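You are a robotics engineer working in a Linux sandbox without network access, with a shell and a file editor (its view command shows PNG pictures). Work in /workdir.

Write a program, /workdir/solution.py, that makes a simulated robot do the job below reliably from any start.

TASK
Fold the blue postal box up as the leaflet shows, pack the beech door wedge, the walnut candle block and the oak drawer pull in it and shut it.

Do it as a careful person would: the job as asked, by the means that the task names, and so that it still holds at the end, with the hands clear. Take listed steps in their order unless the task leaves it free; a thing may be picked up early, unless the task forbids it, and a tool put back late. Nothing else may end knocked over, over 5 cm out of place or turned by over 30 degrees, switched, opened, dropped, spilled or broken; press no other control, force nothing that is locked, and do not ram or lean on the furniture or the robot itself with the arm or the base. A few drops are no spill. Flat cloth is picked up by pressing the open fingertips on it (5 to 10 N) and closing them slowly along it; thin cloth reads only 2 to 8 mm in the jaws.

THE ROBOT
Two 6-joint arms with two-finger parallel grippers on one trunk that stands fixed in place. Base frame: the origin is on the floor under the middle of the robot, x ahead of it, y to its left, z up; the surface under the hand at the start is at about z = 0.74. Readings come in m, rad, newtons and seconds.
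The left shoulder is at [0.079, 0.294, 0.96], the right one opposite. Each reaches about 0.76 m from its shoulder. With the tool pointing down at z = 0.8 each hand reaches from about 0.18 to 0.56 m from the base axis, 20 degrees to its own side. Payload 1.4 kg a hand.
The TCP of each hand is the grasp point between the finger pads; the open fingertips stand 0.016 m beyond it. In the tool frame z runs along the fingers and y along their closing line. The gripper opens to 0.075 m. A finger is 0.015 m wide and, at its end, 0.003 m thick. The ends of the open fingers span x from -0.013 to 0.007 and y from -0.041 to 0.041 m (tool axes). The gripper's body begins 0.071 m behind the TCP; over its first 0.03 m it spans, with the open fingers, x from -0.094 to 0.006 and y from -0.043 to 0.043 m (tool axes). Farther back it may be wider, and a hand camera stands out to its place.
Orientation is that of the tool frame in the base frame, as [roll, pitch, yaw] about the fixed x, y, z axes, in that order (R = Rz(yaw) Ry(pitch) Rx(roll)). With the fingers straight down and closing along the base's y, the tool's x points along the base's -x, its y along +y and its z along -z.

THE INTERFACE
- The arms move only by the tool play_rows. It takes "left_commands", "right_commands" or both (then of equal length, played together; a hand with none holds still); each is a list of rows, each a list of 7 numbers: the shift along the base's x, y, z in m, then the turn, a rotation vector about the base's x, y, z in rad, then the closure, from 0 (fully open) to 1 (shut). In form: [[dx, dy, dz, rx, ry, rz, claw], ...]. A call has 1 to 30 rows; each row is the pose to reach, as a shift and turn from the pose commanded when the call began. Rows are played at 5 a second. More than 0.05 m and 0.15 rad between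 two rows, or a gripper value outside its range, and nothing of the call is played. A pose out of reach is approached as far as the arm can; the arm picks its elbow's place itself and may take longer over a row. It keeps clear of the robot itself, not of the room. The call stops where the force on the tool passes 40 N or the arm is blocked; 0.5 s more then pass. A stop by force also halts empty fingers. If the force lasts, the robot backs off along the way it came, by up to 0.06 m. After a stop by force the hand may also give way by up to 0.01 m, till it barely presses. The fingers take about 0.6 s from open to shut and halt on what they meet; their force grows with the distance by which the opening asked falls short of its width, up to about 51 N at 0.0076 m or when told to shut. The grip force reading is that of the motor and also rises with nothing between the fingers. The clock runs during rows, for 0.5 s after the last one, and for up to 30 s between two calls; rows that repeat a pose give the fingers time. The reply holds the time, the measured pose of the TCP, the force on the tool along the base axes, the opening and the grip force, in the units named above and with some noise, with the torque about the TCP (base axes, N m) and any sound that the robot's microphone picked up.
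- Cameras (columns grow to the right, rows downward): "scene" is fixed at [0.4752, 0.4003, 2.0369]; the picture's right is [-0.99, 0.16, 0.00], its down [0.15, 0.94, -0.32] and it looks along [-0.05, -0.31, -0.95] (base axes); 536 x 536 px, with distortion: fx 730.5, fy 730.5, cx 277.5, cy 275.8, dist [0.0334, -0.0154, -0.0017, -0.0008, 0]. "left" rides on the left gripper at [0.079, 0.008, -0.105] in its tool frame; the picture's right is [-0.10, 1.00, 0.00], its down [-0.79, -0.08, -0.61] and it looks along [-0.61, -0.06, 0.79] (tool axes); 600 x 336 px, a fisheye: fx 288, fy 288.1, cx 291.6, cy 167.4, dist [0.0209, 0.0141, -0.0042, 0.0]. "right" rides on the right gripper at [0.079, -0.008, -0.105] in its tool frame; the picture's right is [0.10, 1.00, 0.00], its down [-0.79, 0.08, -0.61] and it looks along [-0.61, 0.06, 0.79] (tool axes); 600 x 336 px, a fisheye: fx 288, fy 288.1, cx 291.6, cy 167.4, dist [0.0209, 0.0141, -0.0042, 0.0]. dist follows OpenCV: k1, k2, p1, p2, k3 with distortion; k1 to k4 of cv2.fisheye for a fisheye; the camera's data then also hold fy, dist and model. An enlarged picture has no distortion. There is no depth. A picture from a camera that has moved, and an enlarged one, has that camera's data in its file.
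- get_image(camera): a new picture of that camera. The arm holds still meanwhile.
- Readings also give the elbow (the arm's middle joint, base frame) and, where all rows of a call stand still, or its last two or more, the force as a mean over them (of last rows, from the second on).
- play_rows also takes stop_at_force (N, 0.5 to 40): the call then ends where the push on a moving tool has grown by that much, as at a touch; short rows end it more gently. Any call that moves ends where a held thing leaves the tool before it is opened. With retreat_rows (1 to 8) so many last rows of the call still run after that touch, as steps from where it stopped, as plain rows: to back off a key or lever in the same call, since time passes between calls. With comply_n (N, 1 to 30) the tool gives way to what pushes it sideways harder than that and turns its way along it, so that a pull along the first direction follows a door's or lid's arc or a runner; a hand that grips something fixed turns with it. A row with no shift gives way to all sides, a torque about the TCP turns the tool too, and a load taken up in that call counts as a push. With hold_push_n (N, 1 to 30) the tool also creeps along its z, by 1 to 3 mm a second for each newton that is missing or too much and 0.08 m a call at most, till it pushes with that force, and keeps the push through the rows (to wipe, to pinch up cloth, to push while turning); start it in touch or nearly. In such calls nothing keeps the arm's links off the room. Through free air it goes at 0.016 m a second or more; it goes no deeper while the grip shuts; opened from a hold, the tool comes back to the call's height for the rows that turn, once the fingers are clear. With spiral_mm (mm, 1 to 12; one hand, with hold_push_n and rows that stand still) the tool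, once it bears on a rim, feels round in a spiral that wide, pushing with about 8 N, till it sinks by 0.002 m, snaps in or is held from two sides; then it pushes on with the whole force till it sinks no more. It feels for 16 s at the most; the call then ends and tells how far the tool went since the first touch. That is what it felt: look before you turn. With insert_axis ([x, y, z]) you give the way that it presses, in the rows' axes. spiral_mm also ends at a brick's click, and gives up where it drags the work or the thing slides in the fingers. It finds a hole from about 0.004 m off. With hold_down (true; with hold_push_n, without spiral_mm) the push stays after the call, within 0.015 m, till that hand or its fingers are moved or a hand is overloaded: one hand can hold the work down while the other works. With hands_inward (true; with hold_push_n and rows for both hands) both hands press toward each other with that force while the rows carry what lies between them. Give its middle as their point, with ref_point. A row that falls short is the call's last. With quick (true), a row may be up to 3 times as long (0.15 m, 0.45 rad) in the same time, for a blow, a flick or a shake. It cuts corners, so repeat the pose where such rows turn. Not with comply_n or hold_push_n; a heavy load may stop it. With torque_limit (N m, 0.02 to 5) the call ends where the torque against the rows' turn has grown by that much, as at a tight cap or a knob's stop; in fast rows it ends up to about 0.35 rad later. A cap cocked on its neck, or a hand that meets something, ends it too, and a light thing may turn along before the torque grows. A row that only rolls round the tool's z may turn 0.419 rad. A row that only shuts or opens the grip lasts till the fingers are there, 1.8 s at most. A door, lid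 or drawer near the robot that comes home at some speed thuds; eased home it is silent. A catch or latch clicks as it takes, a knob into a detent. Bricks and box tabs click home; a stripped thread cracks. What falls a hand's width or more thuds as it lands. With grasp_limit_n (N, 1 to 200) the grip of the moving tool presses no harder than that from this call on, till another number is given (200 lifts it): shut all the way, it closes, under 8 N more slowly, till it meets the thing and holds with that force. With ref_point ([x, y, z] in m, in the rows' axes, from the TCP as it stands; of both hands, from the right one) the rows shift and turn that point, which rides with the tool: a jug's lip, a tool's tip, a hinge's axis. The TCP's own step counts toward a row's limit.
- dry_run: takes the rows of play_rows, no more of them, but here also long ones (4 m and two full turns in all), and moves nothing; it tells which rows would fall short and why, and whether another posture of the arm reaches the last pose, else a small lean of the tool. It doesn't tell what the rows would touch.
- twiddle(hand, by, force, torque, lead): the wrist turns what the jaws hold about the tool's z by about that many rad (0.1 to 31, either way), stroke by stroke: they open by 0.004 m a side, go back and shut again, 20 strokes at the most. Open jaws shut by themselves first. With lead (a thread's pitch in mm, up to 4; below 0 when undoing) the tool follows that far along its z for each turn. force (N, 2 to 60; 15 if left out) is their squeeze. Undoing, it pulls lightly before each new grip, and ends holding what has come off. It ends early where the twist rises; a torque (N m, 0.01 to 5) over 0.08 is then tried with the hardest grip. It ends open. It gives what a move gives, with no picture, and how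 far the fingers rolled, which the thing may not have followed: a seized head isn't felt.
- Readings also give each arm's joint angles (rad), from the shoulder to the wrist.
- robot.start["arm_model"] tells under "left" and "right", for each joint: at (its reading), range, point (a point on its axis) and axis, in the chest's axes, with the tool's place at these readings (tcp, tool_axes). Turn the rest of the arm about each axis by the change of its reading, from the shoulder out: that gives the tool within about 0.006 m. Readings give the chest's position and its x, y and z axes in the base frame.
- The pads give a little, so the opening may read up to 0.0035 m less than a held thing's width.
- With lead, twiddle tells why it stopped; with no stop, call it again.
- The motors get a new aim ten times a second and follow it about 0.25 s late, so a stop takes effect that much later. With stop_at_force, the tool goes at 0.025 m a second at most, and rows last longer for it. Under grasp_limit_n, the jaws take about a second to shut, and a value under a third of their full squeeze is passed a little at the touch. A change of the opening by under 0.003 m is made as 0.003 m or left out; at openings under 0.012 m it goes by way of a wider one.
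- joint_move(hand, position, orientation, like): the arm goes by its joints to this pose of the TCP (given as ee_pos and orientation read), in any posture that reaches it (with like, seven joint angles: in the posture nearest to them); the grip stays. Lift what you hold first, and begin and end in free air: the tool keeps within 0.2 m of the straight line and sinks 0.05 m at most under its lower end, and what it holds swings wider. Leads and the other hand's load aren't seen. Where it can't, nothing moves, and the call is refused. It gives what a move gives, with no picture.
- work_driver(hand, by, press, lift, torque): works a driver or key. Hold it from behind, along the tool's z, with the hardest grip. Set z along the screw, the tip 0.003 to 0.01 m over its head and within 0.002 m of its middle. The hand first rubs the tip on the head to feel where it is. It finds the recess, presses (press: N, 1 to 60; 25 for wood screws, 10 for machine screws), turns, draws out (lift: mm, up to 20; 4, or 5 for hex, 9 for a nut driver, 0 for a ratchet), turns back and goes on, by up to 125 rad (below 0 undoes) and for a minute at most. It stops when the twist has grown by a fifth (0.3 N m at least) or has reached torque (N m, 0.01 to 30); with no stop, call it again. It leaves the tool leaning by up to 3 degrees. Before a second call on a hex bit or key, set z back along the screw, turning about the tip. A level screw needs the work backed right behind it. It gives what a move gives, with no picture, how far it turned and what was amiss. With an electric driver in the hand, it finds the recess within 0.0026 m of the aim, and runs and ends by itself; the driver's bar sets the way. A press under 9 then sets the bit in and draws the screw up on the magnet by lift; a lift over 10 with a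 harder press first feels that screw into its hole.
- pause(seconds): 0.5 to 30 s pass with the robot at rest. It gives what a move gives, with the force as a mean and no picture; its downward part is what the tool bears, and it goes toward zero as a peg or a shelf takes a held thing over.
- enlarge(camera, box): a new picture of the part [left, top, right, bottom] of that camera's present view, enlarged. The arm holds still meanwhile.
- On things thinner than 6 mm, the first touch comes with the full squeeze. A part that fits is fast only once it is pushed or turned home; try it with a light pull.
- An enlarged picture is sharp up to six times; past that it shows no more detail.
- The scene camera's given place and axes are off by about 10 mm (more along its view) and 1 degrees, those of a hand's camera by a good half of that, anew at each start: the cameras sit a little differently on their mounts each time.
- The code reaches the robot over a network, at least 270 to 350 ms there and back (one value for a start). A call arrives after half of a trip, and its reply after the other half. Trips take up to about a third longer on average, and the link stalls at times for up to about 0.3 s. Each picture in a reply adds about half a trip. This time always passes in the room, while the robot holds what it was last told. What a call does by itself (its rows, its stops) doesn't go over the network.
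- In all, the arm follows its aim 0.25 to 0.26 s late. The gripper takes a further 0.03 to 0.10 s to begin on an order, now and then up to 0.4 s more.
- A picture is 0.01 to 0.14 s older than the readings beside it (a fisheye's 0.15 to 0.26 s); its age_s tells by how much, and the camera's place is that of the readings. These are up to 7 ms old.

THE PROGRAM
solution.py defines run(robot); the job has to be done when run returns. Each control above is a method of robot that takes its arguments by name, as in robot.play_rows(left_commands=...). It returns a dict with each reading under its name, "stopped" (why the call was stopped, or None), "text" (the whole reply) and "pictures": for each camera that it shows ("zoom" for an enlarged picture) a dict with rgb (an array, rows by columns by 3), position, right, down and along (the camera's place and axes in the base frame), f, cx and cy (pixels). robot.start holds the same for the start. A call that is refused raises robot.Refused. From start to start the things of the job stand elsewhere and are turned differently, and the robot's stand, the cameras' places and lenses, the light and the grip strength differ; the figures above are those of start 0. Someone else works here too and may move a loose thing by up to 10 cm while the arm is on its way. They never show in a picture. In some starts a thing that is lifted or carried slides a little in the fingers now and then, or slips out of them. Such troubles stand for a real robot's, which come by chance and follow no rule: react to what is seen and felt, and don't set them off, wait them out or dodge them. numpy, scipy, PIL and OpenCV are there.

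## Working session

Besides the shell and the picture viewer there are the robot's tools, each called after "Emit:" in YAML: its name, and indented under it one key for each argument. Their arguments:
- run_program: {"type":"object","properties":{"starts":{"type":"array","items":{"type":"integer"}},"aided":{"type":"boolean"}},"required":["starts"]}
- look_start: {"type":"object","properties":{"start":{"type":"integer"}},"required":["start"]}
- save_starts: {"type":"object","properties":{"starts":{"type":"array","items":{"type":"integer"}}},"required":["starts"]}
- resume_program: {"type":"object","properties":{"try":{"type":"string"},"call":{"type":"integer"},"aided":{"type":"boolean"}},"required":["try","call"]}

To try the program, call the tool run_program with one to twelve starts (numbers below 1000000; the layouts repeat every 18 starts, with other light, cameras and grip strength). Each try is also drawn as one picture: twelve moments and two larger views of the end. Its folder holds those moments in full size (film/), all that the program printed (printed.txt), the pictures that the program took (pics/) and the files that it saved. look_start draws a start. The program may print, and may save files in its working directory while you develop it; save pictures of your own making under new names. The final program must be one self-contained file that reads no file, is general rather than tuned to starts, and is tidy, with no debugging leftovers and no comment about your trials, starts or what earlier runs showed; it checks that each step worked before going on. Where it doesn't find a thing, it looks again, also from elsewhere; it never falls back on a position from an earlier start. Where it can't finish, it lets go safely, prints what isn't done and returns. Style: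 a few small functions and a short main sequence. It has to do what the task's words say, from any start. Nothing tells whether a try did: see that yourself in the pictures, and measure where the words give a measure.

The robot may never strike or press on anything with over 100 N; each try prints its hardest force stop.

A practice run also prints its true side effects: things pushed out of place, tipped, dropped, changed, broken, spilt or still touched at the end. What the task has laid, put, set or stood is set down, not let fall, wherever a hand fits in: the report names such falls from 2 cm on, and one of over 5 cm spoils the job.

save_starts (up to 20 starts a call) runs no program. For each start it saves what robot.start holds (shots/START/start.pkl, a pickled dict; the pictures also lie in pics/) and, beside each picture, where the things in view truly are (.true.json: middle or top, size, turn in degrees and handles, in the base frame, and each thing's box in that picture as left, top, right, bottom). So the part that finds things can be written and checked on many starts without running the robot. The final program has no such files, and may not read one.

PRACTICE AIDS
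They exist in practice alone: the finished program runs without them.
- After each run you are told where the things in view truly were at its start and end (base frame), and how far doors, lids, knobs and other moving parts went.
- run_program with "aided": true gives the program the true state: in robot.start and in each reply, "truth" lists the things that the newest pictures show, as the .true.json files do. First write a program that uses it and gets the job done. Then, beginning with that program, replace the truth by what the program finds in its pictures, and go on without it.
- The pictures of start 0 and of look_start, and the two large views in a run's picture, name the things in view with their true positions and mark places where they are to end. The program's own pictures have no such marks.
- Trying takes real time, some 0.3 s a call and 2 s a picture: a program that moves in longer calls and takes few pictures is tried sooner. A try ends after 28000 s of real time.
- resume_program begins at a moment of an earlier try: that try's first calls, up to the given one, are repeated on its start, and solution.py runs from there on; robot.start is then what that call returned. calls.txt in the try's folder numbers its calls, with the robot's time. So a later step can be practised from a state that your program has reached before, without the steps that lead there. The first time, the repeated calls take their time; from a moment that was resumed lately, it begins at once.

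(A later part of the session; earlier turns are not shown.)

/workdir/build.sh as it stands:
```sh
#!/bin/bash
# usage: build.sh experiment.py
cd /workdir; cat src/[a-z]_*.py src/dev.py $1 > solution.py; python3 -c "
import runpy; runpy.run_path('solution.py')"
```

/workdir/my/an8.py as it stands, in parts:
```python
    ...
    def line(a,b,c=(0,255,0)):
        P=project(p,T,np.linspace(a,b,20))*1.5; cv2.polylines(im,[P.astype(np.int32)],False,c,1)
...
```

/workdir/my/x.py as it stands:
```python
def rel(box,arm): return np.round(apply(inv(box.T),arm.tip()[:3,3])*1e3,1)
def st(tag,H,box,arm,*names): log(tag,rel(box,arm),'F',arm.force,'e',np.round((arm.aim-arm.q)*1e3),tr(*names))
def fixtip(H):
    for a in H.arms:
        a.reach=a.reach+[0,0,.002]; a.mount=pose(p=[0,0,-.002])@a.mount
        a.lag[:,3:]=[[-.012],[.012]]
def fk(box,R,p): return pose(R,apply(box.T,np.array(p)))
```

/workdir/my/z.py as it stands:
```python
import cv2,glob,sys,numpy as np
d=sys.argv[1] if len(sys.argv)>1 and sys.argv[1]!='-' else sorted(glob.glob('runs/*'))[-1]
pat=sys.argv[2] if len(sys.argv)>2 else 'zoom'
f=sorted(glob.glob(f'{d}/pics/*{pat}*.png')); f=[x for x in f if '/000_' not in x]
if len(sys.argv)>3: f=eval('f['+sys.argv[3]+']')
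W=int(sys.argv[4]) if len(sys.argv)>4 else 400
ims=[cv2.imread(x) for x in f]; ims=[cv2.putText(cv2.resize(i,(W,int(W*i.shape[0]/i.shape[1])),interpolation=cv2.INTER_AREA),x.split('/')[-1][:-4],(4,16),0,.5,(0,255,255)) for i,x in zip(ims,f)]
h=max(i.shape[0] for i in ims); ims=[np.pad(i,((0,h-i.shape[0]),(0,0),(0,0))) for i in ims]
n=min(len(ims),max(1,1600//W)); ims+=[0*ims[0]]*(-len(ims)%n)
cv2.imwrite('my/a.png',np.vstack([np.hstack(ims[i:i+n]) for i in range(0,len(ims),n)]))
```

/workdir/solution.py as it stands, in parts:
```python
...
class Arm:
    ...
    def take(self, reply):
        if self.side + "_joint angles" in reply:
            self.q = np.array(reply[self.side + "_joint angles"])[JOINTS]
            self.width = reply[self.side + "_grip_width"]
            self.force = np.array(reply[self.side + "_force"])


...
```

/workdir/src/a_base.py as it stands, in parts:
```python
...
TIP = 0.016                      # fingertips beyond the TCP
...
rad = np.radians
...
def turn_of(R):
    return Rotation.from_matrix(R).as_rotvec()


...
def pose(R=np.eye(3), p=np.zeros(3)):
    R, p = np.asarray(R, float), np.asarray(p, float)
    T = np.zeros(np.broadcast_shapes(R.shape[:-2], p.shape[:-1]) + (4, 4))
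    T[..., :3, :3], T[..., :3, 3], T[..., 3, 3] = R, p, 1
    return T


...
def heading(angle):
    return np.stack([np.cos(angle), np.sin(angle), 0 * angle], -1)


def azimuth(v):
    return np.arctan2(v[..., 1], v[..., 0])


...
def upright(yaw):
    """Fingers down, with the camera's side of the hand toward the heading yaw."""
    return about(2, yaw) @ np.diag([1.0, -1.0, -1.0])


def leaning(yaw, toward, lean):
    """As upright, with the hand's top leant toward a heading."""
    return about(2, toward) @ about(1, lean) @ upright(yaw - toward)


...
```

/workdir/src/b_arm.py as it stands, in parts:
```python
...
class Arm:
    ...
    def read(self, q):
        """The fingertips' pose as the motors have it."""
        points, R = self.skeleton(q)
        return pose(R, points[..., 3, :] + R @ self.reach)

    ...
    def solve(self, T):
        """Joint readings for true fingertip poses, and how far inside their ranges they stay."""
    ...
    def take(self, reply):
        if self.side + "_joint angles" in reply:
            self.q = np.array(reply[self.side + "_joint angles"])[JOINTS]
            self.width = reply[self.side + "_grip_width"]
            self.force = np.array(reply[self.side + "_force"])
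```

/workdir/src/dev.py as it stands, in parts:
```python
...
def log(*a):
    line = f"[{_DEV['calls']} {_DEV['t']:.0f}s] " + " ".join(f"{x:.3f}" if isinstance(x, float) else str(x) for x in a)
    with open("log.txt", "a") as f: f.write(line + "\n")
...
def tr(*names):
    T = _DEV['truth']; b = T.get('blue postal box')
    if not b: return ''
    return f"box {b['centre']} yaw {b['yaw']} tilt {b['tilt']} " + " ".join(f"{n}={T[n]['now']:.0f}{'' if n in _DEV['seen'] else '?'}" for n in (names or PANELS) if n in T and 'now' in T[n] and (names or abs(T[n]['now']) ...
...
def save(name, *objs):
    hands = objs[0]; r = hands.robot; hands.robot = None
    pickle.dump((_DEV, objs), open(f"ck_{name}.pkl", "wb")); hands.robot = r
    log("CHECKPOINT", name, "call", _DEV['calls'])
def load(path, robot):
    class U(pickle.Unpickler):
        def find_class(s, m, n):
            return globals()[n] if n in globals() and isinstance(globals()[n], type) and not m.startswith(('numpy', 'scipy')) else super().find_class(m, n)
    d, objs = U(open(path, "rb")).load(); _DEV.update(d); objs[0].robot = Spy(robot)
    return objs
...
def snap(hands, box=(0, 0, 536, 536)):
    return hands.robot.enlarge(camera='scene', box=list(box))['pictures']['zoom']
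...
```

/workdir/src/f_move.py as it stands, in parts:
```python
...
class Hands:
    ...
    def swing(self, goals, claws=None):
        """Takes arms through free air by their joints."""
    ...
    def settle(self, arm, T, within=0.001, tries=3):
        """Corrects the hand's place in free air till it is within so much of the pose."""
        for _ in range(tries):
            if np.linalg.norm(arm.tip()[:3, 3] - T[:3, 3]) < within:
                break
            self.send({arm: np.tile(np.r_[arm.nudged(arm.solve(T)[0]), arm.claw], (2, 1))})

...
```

View /workdir/my/a.png

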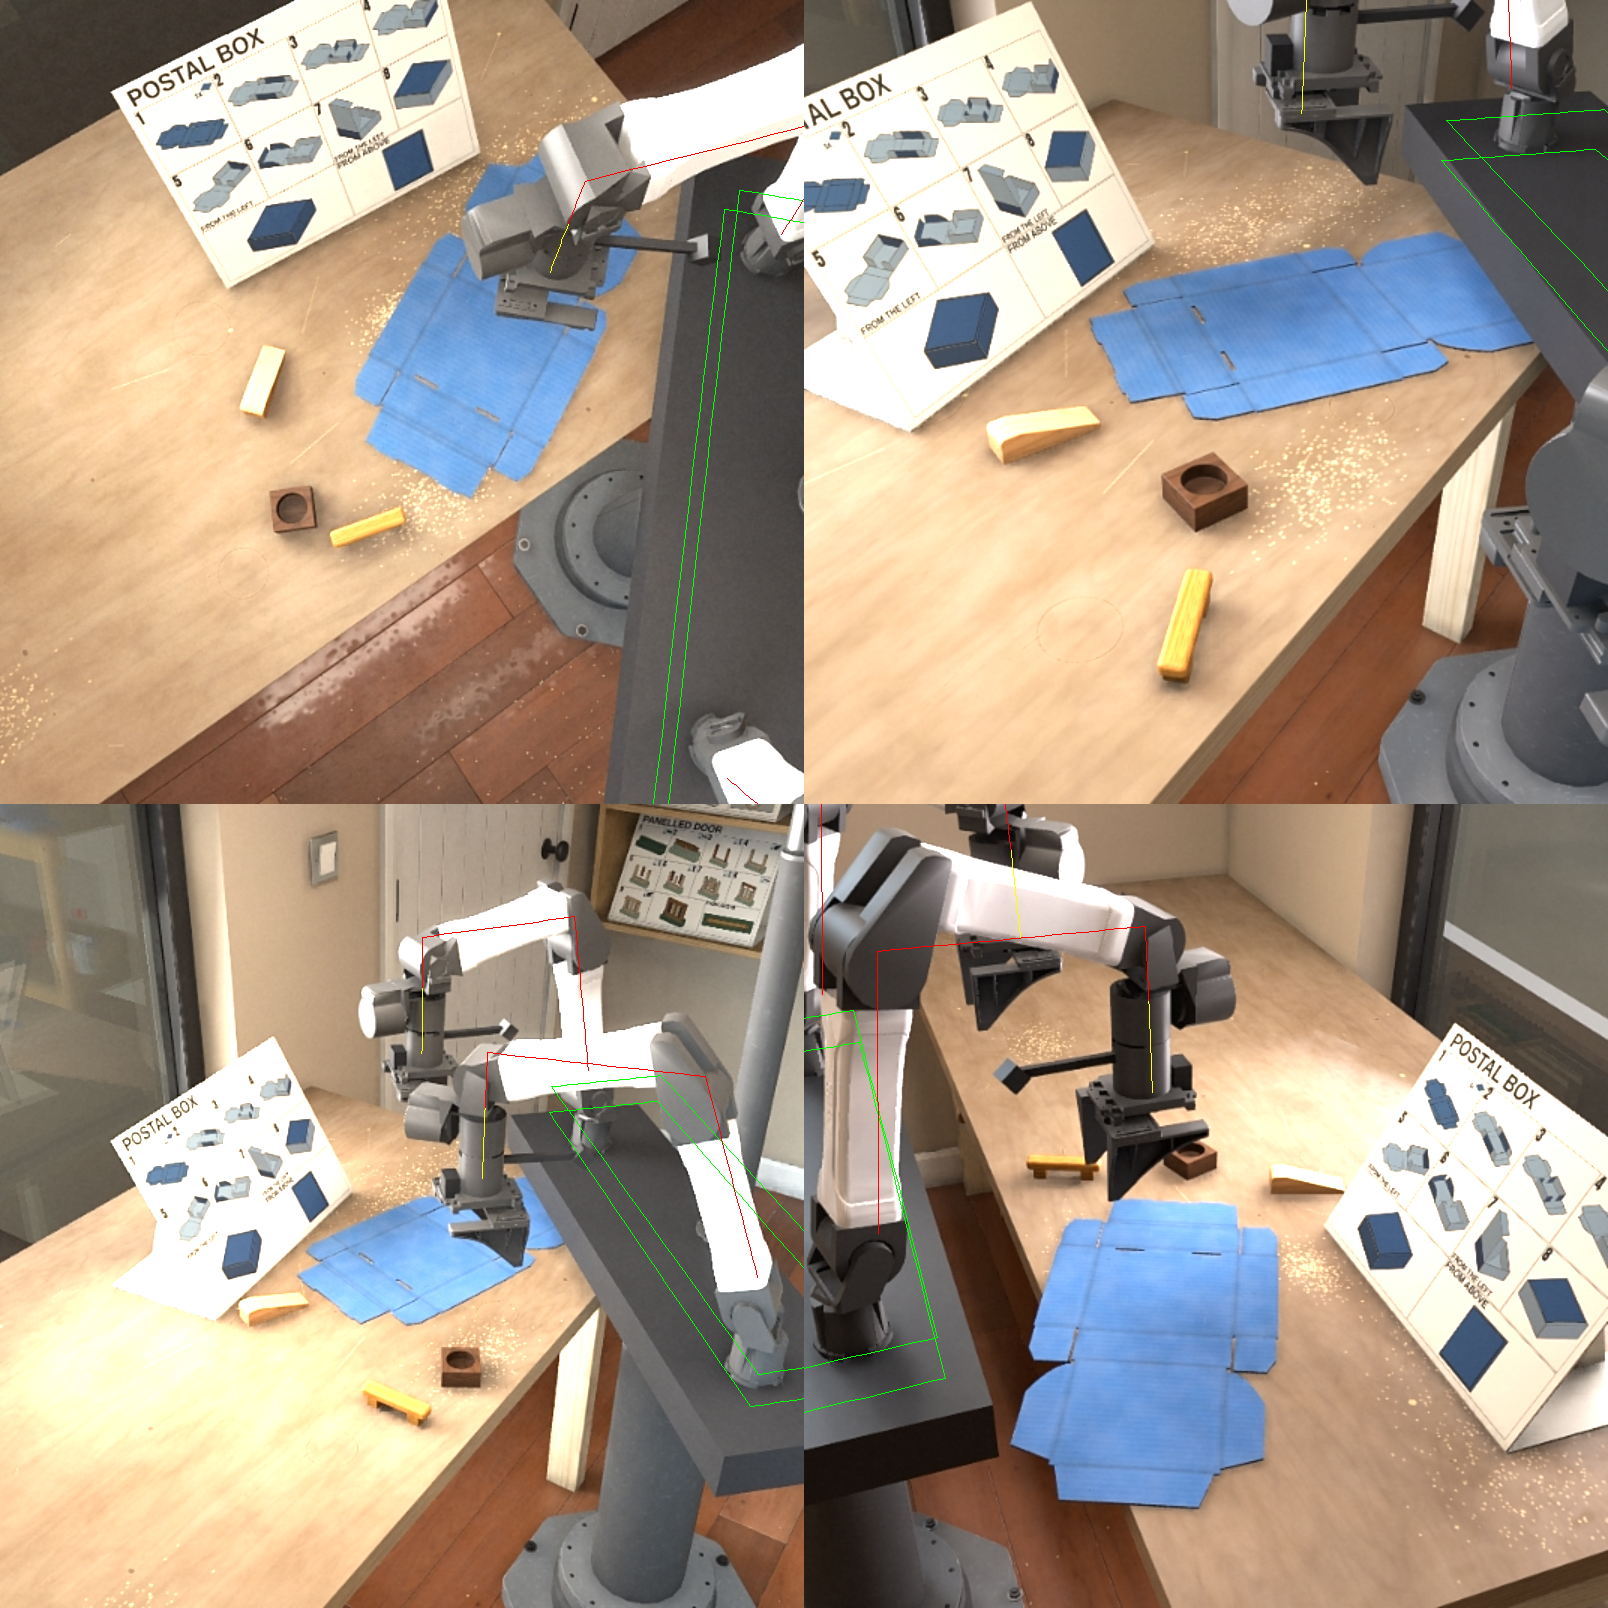

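```bash
cd /workdir
cat > my/e3.py <<'E'
def main(robot):
    H,box=load('/workdir/runs/006_start6/ck_touched.pkl',robot); fixtip(H)
    L,R=H.arms; yaw=azimuth(box.T[:3,0])
    Rh=leaning(rad(-47+180),rad(110),rad(20)); Rw=leaning(yaw+np.pi/2,yaw+np.pi,rad(18))
    log(L.solve(fk(box,Rh,[.03,-.03,0])),R.solve(fk(box,Rw,[-.14,.02,0])))
    H.swing({L:L.solve(fk(box,Rh,[.03,-.03,.07]))[0],R:R.solve(fk(box,Rw,[-.143,.02,.07]))[0]},{R:1,L:1})
    H.line(L,[fk(box,Rh,[.03,-.03,-.015])],.06); st('hold',H,box,L)
    T=fk(box,Rw,[-.144,.02,.008]); H.line(R,[T],.06,rest=2); st('above',H,box,R); H.settle(R,T); st('settled',H,box,R)
    H.line(R,[fk(box,Rw,[-.144,.02,-.003])],.03); st('down',H,box,R,'side-')
    snap(H,(150,230,280,360)); 
    save('atedge',H,box)
    arc=lambda a,r:fk(box,Rw,[-.0865-r*np.cos(rad(a)),.02,.0015+r*np.sin(rad(a))])
    H.line(R,[fk(box,Rw,[-.128,.02,-.003])],.03); st('preload',H,box,R,'side-')
    for a in (0,10,20,30,45):
        H.line(R,[arc(a,.042)],.03); st(f'arc {a}',H,box,R,'side-')
    snap(H,(150,230,280,360))
    H.line(R,[arc(40,.07)],.05); st('off',H,box,R,'side-')
    H.take(H.robot.pause(seconds=2)); st('off2',H,box,R,'side-')
    snap(H,(150,230,280,360))
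    save('lifted',H,box)
    H.line(R,[fk(box,Rw,[-.16,.02,.15])]);H.line(L,[fk(box,Rh,[.03,-.03,.15])])
    H.swing({a:a.solve(pose(upright(np.pi+a.sign*.3),[.35,-a.sign*.25,.93]))[0] for a in H.arms})
    rng=np.random.default_rng(0); D=[]
    def rnd(a,p):
        for _ in range(300):
            Rr=leaning(azimuth(p-a.foot)+np.pi+rng.uniform(-1.8,1.8),rng.uniform(0,6.28),rng.uniform(0,.8))
            if a.solve(pose(Rr,p))[1]>.1: return Rr
    def rows(a,Ts,claw):
        t=np.array([a.read(a.aim),*Ts])@pose(p=-TIP*Z)
        return np.c_[t[1:,:3,3]-t[0,:3,3],turn_of(t[1:,:3,:3]@t[0,:3,:3].T),np.full(len(Ts),claw)].tolist()
    for a in H.arms: a.error=a.error*0
    for i in range(130):
        if i<45:
            p=np.array([.36,rng.uniform(-.42,-.05),rng.uniform(.74,.86)]); Rr=rnd(R,p)
            Ts={R:[pose(Rr,p-[.008*k,0,0]) for k in range(29)]}
        else:
            p=np.array([rng.uniform(.36,.45),rng.uniform(-.06,0),.76]); Rr=rnd(R,p); d=heading(rng.uniform(.9,2)); p2=p+d*.23+[0,0,rng.uniform(0,.05)]
            R2=rnd(L,p2-d*.1)
            if Rr is None or R2 is None: continue
            Ts={R:[pose(Rr,p)]*29,L:[pose(R2,p2-d*.008*k) for k in range(29)]}
        claws={a:float(rng.integers(2)) if i%3==0 else 1. for a in Ts}
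        try: r=H.robot.r.dry_run(**{a.side+'_commands':rows(a,T,claws[a]) for a,T in Ts.items()})
        except Exception as e: log(e); continue
        D.append(({a.side:np.array(T) for a,T in Ts.items()},{a.side:c for a,c in claws.items()},r['text']))
    pickle.dump(D,open('dry.pkl','wb'))
E
cat my/x.py my/e3.py > my/tmp.py; ./build.sh my/tmp.py
```

```text
(no output)
```

Emit:
resume_program:
  try: "006_start6"
  call: 55
  aided: true

```text
start 6: the program ran to its end; ended at 131 s after 2 calls; force stops 0; side effects: post box is still touched; picture: runs/008_start6/film.png
truly, at the start (base frame, m): blue postal box middle [0.357, -0.019, 0.741], turned 153.0 degrees; beech door wedge middle [0.608, 0.043, 0.754], turned 100.0 degrees; blue postal box inside top [0.356, -0.02, 0.743], turned 153.0 degrees; walnut candle block middle [0.675, -0.045, 0.754], turned 155.0 degrees; oak drawer pull middle [0.562, 0.226, 0.754], turned 47.0 degrees; blue postal box right front ear middle [0.305, 0.128, 0.741], turned to -0.0 degrees (shut 90.0, open 0.0); blue postal box front wall middle [0.405, 0.077, 0.741], turned to -0.0 degrees (shut 90.0, open 0.0); blue postal box wall top middle [0.418, 0.103, 0.741], turned to -0.0 degrees (shut 90.0, open 0.0); blue postal box right side middle [0.256, 0.032, 0.741], turned to 0.0 degrees (shut 90.0, open 0.0); blue postal box inner wall middle [0.431, 0.128, 0.741], turned to -0.0 degrees (shut 90.0, open 0.0); blue postal box back wall middle [0.308, -0.115, 0.741], turned to -0.0 degrees (shut 90.0, open 0.0); blue postal box lid middle [0.262, -0.206, 0.741], turned to 0.0 degrees (shut 90.0, open 0.0); blue postal box left back ear middle [0.409, -0.165, 0.741], turned to 0.0 degrees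 (shut 90.0, open 0.0); blue postal box left lid wing middle [0.352, -0.254, 0.741], turned to 0.0 degrees (shut 90.0, open 0.0); blue postal box right back ear middle [0.209, -0.064, 0.741], turned to 0.0 degrees (shut 90.0, open 0.0); blue postal box right lid wing middle [0.17, -0.163, 0.741], turned to 0.0 degrees (shut 90.0, open 0.0)
truly, at the end (base frame, m): blue postal box middle [0.357, -0.018, 0.741], turned 153.0 degrees; beech door wedge middle [0.608, 0.043, 0.754], turned 100.0 degrees; blue postal box inside top [0.357, -0.02, 0.743], turned 153.0 degrees; walnut candle block middle [0.675, -0.045, 0.754], turned 155.0 degrees; oak drawer pull middle [0.562, 0.226, 0.754], turned 47.0 degrees; blue postal box left side middle [0.458, -0.069, 0.742], turned to 0.0 degrees (shut 90.0, open 0.0); blue postal box front wall middle [0.406, 0.077, 0.741], turned to 0.0 degrees (shut 90.0, open 0.0); blue postal box right side middle [0.257, 0.032, 0.741], turned to 0.0 degrees (shut 90.0, open 0.0); blue postal box right front ear middle [0.306, 0.128, 0.741], turned to 0.0 degrees (shut 90.0, open 0.0); blue postal box wall top middle [0.419, 0.103, 0.742], turned to -0.0 degrees (shut 90.0, open 0.0); blue postal box left front ear middle [0.506, 0.027, 0.742], turned to 0.0 degrees (shut 90.0, open 0.0); blue postal box inner wall middle [0.431, 0.129, 0.742], turned to -0.0 degrees (shut 90.0, open 0.0); blue postal box left back ear middle [0.409, -0.164, 0.742], turned to 0.0 degrees (shut 90.0, open 0.0); blue postal box back wall middle [0.309, -0.114, 0.741], turned to 0.0 degrees (shut 90.0, open 0.0); blue postal box right back ear middle [0.209, -0.063, 0.741], turned to 0.0 degrees (shut 90.0, open 0.0); blue postal box left lid wing middle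 [0.352, -0.254, 0.742], turned to 0.0 degrees (shut 90.0, open 0.0)
truly, parts that move: blue postal box right front ear turns from 90 (shut) to 0 (open) degrees: -0 at the start, -0 to -0 on the way, 0 at the end; blue postal box front wall turns from 90 (shut) to 0 (open) degrees: -0 at the start, -0 to -0 on the way, 0 at the end; blue postal box wall top turns from 90 (shut) to 0 (open) degrees: -0 at the start, -0 to -0 on the way, -0 at the end; blue postal box right side turns from 90 (shut) to 0 (open) degrees: 0 at the start, 0 to 0 on the way, 0 at the end; blue postal box inner wall turns from 90 (shut) to 0 (open) degrees: -0 at the start, -0 to -0 on the way, -0 at the end; blue postal box back wall turns from 90 (shut) to 0 (open) degrees: -0 at the start, -0 to -0 on the way, 0 at the end; blue postal box lid turns from 90 (shut) to 0 (open) degrees: 0 at the start, 0 to 0 on the way, -0 at the end; blue postal box left back ear turns from 90 (shut) to 0 (open) degrees: 0 at the start, 0 to 0 on the way, 0 at the end
Traceback (most recent call last):
  File "solution.py", line 554, in run
    main(robot)
    ~~~~^^^^^^^
  File "solution.py", line 571, in main
    T=fk(box,Rw,[-.144,.02,.008]); H.line(R,[T],.06,rest=2); st('above',H,box,R); H.settle(R,T); st('settled',H,box,R)
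                                   ~~~~~~^^^^^^^^^^^^^^^^^^
  File "solution.py", line 461, in line
    raise Failed("a hand can't reach")
<run_path>.Failed: a hand can't reach
```

```bash
cd /workdir; d=$(ls -d runs/* | tail -1); echo $d; cat $d/log.txt; python3 my/z.py - zoom : 530; python3 -c "
import pickle
D=pickle.load(open('$d/dry.pkl','rb'))
for d in D[:3]+D[45:50]: print(d[2][:330])"
```

```text
runs/008_start6
[55 123s] (array([ 0.728,  0.629,  1.947,  0.209,  1.414, -0.046]), np.float64(1.1074128028991896)) (array([ 0.407,  1.531,  0.224,  1.57 ,  1.284, -0.656]), np.float64(-0.30031094863174096))
[57 131s] hold [ 37.3 -32.1   2.9] F [-1.8  1.4 19.4] e [  -5.   74.   33. -112.   13.    6.] box [0.357, -0.018, 0.741] yaw 153.0 tilt 0 
[57 131s] Traceback (most recent call last):
  File "solution.py", line 554, in run
    main(robot)
    ~~~~^^^^^^^
  File "solution.py", line 571, in main
    T=fk(box,Rw,[-.144,.02,.008]); H.line(R,[T],.06,rest=2); st('above',H,box,R); H.settle(R,T); st('settled',H,box,R)
                                   ~~~~~~^^^^^^^^^^^^^^^^^^
  File "solution.py", line 461, in line
    raise Failed("a hand can't reach")
<run_path>.Failed: a hand can't reach
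Traceback (most recent call last):
  File "/workdir/my/z.py", line 8, in <module>
    h=max(i.shape[0] for i in ims); ims=[np.pad(i,((0,h-i.shape[0]),(0,0),(0,0))) for i in ims]
ValueError: max() iterable argument is empty
Traceback (most recent call last):
  File "<string>", line 3, in <module>
    D=pickle.load(open('runs/008_start6/dry.pkl','rb'))
                  ~~~~^^^^^^^^^^^^^^^^^^^^^^^^^^^^^^^^
FileNotFoundError: [Errno 2] No such file or directory: 'runs/008_start6/dry.pkl'
```

View /workdir/my/a.png

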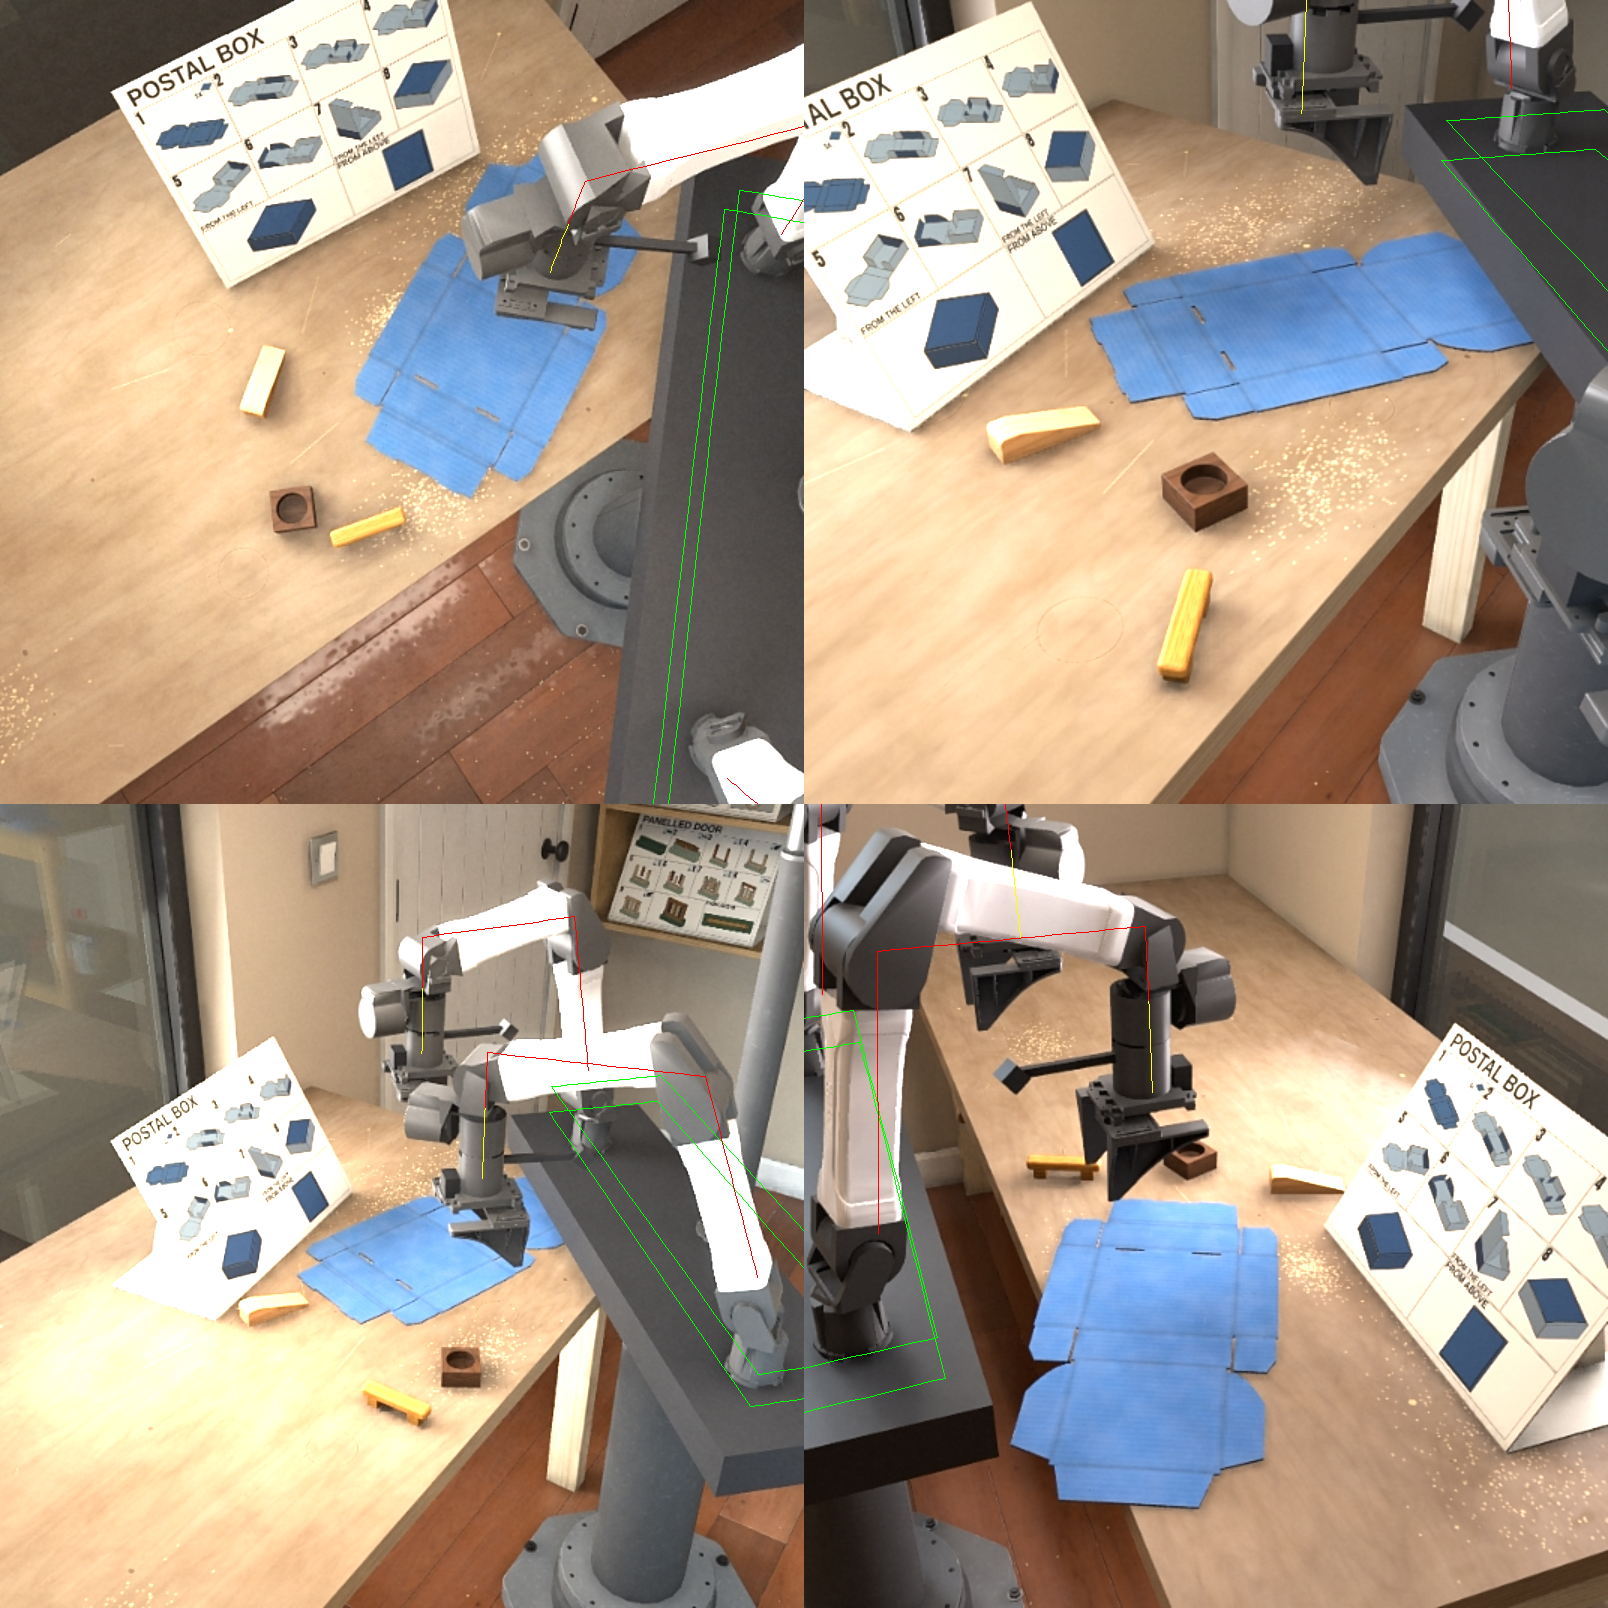

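```bash
cd /workdir; cat > my/mock.py <<'E'
"""kinematic-only rehearsal of solution.py (needs a load() of a checkpoint)"""
import runpy,os,sys,numpy as np,shutil
os.makedirs('/tmp/mock',exist_ok=True); os.chdir('/tmp/mock')
if os.path.exists('log.txt'): os.remove('log.txt')
G={'__name__':'<run_path>'}; exec(compile(open('/workdir/solution.py').read(),'solution.py','exec'),G)
H={}
old=G['load']
def load(p,r):
    o=old(p,r); H['h']=o[0]; return o
G['load']=load
class R:
    start={}; Refused=Exception; t=0
    def rep(s): return dict(stopped=None,text='',pictures={'zoom':None,'left':None,'right':None},t=s.t)
    def play_rows(s,**k):
        r=s.rep()
        for a in H['h'].arms:
            rows=k.get(a.side+'_commands')
            if rows is None: continue
            rows=np.array(rows); assert len(rows)<=30
            d=np.diff(np.vstack([np.zeros(7),rows]),axis=0); assert np.linalg.norm(d[:,:3],axis=1).max()<.05
            T=a.read(a.aim)@G['pose'](p=[0,0,-.016]); T=G['pose'](G['turn'](rows[-1,3:6])@T[:3,:3],T[:3,3]+rows[-1,:3])@G['pose'](p=[0,0,.016])
            e=a.error; a.error=e*0; q=a.solve(T)[0]; a.error=e
            q=q-np.where(a.way>0,a.lag[1],np.where(a.way<0,a.lag[0],0))
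            r.update({a.side+'_joint angles':np.insert(q,2,0),a.side+'_grip_width':.075*(1-rows[-1,6]),a.side+'_force':[0,0,0]}); n=len(rows)
        s.t+=n*.2+.85; r['t']=s.t
        return r
    def __getattr__(s,n): return lambda **k:s.rep()
G['run'](R())
L=open('log.txt').read().split('\n'); print('\n'.join(l[:200] for l in L[-int(sys.argv[1]) if len(sys.argv)>1 else -4:]))
E
sed -i 's/Rw=leaning(yaw+np.pi\/2,yaw+np.pi,rad(18))/Rw=leaning(yaw,yaw+np.pi,rad(3))/; s/-\.144,/-.150,/g; s/-\.143,/-.150,/; s/-\.128,/-.134,/; s/-\.0865-r/-.0925-r/' my/e3.py
cat my/x.py my/e3.py > my/tmp.py; ./build.sh my/tmp.py; python3 my/mock.py 30 | cut -c1-150 | head -8;  python3 my/mock.py 3
```

```text
Traceback (most recent call last):
  File "solution.py", line 554, in run
    main(robot)
    ~~~~^^^^^^^
  File "solution.py", line 584, in main
    H.line(R,[fk(box,Rw,[-.16,.02,.15])]);H.line(L,[fk(box,Rh,[.03,-.03,.15])])
    ~~~~~~^^^^^^^^^^^^^^^^^^^^^^^^^^^^^^^
  File "solution.py", line 461, in line
Traceback (most recent call last):
  File "solution.py", line 554, in run
    main(robot)
    ~~~~^^^^^^^
  File "solution.py", line 584, in main
    H.line(R,[fk(box,Rw,[-.16,.02,.15])]);H.line(L,[fk(box,Rh,[.03,-.03,.15])])
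    ~~~~~~^^^^^^^^^^^^^^^^^^^^^^^^^^^^^^^
  File "solution.py", line 461, in line
    raise Failed("a hand can't reach")
<run_path>.Failed: a hand can't reach

<run_path>.Failed: a hand can't reach
```

```bash
cd /workdir; sed -i 's/H.line(R,\[fk(box,Rw,\[-.16,.02,.15\])\])/H.line(R,[fk(box,Rw,[-.14,.02,.08])])/' my/e3.py
cat my/x.py my/e3.py > my/tmp.py; ./build.sh my/tmp.py; python3 my/mock.py 3; head -1 /tmp/mock/log.txt; rm my/a.png
```

```text
[72 27s] TEXT ['']
[73 30s] TEXT ['']

[55 123s] (array([ 0.728,  0.629,  1.947,  0.209,  1.414, -0.046]), np.float64(1.1074128028991896)) (array([0.355, 1.088, 1.086, 0.981, 1.489, 0.888]), np.float64(0.5553084779579717))
```

Emit:
resume_program:
  try: "006_start6"
  call: 55
  aided: true

```text
start 6: the program ran to its end; ended at 213 s after 148 calls; force stops 0; side effects: none; picture: runs/009_start6/film.png
truly, at the start (base frame, m): blue postal box middle [0.357, -0.019, 0.741], turned 153.0 degrees; beech door wedge middle [0.608, 0.043, 0.754], turned 100.0 degrees; blue postal box inside top [0.356, -0.02, 0.743], turned 153.0 degrees; walnut candle block middle [0.675, -0.045, 0.754], turned 155.0 degrees; oak drawer pull middle [0.562, 0.226, 0.754], turned 47.0 degrees; blue postal box right front ear middle [0.305, 0.128, 0.741], turned to -0.0 degrees (shut 90.0, open 0.0); blue postal box front wall middle [0.405, 0.077, 0.741], turned to -0.0 degrees (shut 90.0, open 0.0); blue postal box wall top middle [0.418, 0.103, 0.741], turned to -0.0 degrees (shut 90.0, open 0.0); blue postal box right side middle [0.256, 0.032, 0.741], turned to 0.0 degrees (shut 90.0, open 0.0); blue postal box inner wall middle [0.431, 0.128, 0.741], turned to -0.0 degrees (shut 90.0, open 0.0);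 blue postal box back wall middle [0.308, -0.115, 0.741], turned to -0.0 degrees (shut 90.0, open 0.0); blue postal box lid middle [0.262, -0.206, 0.741], turned to 0.0 degrees (shut 90.0, open 0.0); blue postal box left back ear middle [0.409, -0.165, 0.741], turned to 0.0 degrees (shut 90.0, open 0.0); blue postal box left lid wing middle [0.352, -0.254, 0.741], turned to 0.0 degrees (shut 90.0, open 0.0); blue postal box right back ear middle [0.209, -0.064, 0.741], turned to 0.0 degrees (shut 90.0, open 0.0); blue postal box right lid wing middle [0.17, -0.163, 0.741], turned to 0.0 degrees (shut 90.0, open 0.0)
truly, at the end (base frame, m): blue postal box middle [0.358, -0.019, 0.741], turned 153.0 degrees; beech door wedge middle [0.608, 0.043, 0.754], turned 100.0 degrees; blue postal box inside top [0.357, -0.02, 0.743], turned 153.0 degrees; walnut candle block middle [0.675, -0.045, 0.754], turned 155.0 degrees; oak drawer pull middle [0.562, 0.226, 0.754], turned 47.0 degrees; blue postal box left lid wing middle [0.353, -0.254, 0.742], turned to 0.0 degrees (shut 90.0, open 0.0); blue postal box left back ear middle [0.41, -0.165, 0.742], turned to 0.0 degrees (shut 90.0, open 0.0); blue postal box lid middle [0.263, -0.206, 0.742], turned to -0.0 degrees (shut 90.0, open 0.0); box leaflet middle [0.547, -0.325, 0.873], turned -130.0 degrees; blue postal box back wall middle [0.309, -0.115, 0.742], turned to 0.0 degrees (shut 90.0, open 0.0); blue postal box lid flap middle [0.22, -0.293, 0.742], turned to -0.0 degrees (shut 90.0, open 0.0); blue postal box right front ear middle [0.306, 0.128, 0.742], turned to 0.0 degrees (shut 90.0, open 0.0); blue postal box inner wall middle [0.432, 0.128, 0.742], turned to -0.0 degrees (shut 90.0, open 0.0); blue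 postal box wall top middle [0.419, 0.103, 0.742], turned to -0.0 degrees (shut 90.0, open 0.0); blue postal box front wall middle [0.406, 0.077, 0.742], turned to 0.0 degrees (shut 90.0, open 0.0); blue postal box right lid wing middle [0.171, -0.163, 0.742], turned to 0.0 degrees (shut 90.0, open 0.0)
truly, parts that move: blue postal box right front ear turns from 90 (shut) to 0 (open) degrees: -0 at the start, -0 to -0 on the way, 0 at the end; blue postal box front wall turns from 90 (shut) to 0 (open) degrees: -0 at the start, -0 to -0 on the way, 0 at the end; blue postal box wall top turns from 90 (shut) to 0 (open) degrees: -0 at the start, -0 to -0 on the way, -0 at the end; blue postal box right side turns from 90 (shut) to 0 (open) degrees: 0 at the start, 0 to 0 on the way, 0 at the end; blue postal box inner wall turns from 90 (shut) to 0 (open) degrees: -0 at the start, -0 to -0 on the way, -0 at the end; blue postal box back wall turns from 90 (shut) to 0 (open) degrees: -0 at the start, -0 to -0 on the way, 0 at the end; blue postal box lid turns from 90 (shut) to 0 (open) degrees: 0 at the start, 0 to 0 on the way, -0 at the end; blue postal box left back ear turns from 90 (shut) to 0 (open) degrees: 0 at the start, 0 to 0 on the way, 0 at the end
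```

```bash
cd /workdir; d=$(ls -d runs/* | tail -1); echo $d; cat $d/log.txt; python3 my/z.py - zoom : 530; python3 -c "
import pickle
D=pickle.load(open('$d/dry.pkl','rb'))
for d in D[:3]+D[45:50]: print(d[2][:330])"
```

```text
runs/009_start6
[55 123s] (array([ 0.728,  0.629,  1.947,  0.209,  1.414, -0.046]), np.float64(1.1074128028991896)) (array([0.355, 1.088, 1.086, 0.981, 1.489, 0.888]), np.float64(0.5553084779579717))
[57 131s] hold [ 36.9 -32.2   3.5] F [-3.7  4.6 18.9] e [   8.   77.   29. -107.    9.   12.] box [0.357, -0.018, 0.741] yaw 153.0 tilt 0 
[58 133s] above [-150.6   19.6    8.2] F [0.1 0.6 3.2] e [-8. 27. 10. -7. 12. 15.] box [0.357, -0.018, 0.741] yaw 153.0 tilt 0 
[58 133s] settled [-150.6   19.6    8.2] F [0.1 0.6 3.2] e [-8. 27. 10. -7. 12. 15.] box [0.357, -0.018, 0.741] yaw 153.0 tilt 0 
[59 135s] down [-150.6   19.7    1.8] F [-1.7 -2.5  5.9] e [  8.  35.  12. -18. -11.  12.] box [0.357, -0.018, 0.741] yaw 153.0 tilt 0 side-=0
[60 135s] CHECKPOINT atedge call 60
[61 138s] preload [-149.    18.5    2. ] F [11.8  2.1 -0.1] e [ 21. -14.  24.   7.  -9.  13.] box [0.357, -0.018, 0.741] yaw 153.0 tilt 0 side-=0
[62 140s] arc 0 [-148.9   19.6    2.3] F [ 5.  -1.9  4.9] e [ 20.  29.  16.  41. -36.  13.] box [0.357, -0.019, 0.741] yaw 153.0 tilt 0 side-=0
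[63 142s] arc 10 [-143.3   20.1    3.1] F [ 9.1  0.6 -3.9] e [ 16. -33.  14.  42. -28.  11.] box [0.357, -0.019, 0.741] yaw 153.0 tilt 0 side-=0
[64 144s] arc 20 [-130.7   21.7    9.3] F [ 9.5  1.4 -2.3] e [  7. -39.  13.  15. -13.   9.] box [0.357, -0.019, 0.741] yaw 153.0 tilt 0 side-=0
[65 145s] arc 30 [-128.7   22.6   16.5] F [ 8.9  2.1 -2.5] e [ 10. -41.  19.   8.  10.  10.] box [0.357, -0.019, 0.741] yaw 153.0 tilt 0 side-=0
[66 147s] arc 45 [-121.    22.2   26.8] F [ 9.7  2.6 -3. ] e [  8. -36.  17.   6. -11.  12.] box [0.358, -0.019, 0.741] yaw 153.0 tilt 0 side-=0
[68 150s] off [-147.2   18.8   47.7] F [-12.4  -3.9   1.1] e [-10.  24. -12.  10.   7. -13.] box [0.358, -0.019, 0.741] yaw 153.0 tilt 0 side-=0
[69 153s] off2 [-147.5   18.5   48.4] F [-12.   -3.2   0.5] e [-10.  24.  -9.   8.   7. -13.] box [0.358, -0.019, 0.741] yaw 153.0 tilt 0 side-=0
[70 153s] CHECKPOINT lifted call 70
right hand would fall short: row 13, 14, 15, 16, 17, 18, 19, 20, 21, 22, 23, 24, 25, 26, 27, 28, 29 (row 13: the arm would meet the robot's body; short by 0.006 m and 0.0 rad; no clear posture reaches the last pose from here)
right hand would fall short: row 25, 26, 27, 28, 29 (row 25: joint 6 at its end (1 is at the shoulder); short by 0.01 m and 0.0 rad; no clear posture reaches the last pose from here)
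right hand would fall short: row 16, 17, 18, 19, 20, 21, 22, 23, 24, 25, 26, 27, 28, 29 (row 16: the arm would meet the robot's body; short by 0.005 m and 0.0 rad; no clear posture reaches the last pose from here)
every row is in reach
left hand would fall short: row 3, 4, 5, 6, 7, 8, 9, 10, 11, 12, 13, 14, 15, 16, 17, 18, 19, 20, 21, 22, 23, 24, 25, 26, 27, 28, 29 (row 3: the arm would meet the other arm; short by 0.01 m and 0.0 rad; no clear posture reaches the last pose from here; it does with the tool turned by [0.035, -0.227, -0.105] rad about the base ax
left hand would fall short: row 26, 27, 28, 29 (row 26: joint 4 at its end (1 is at the shoulder); short by 0.009 m and 0.0 rad; no clear posture reaches the last pose from here; it does with the tool turned by [-0.052, -0.244, -0.052] rad about the base axes)
right hand would fall short: row 1 (row 1: the arm would meet the oth
every row is in reach
left hand would fall short: row 18, 19, 20, 21, 22, 23, 24, 25, 26, 27, 28, 29 (row 18: the arm would meet the other arm; short by 0.011 m and 0.0 rad; another posture of the arm reaches the last pose)
```

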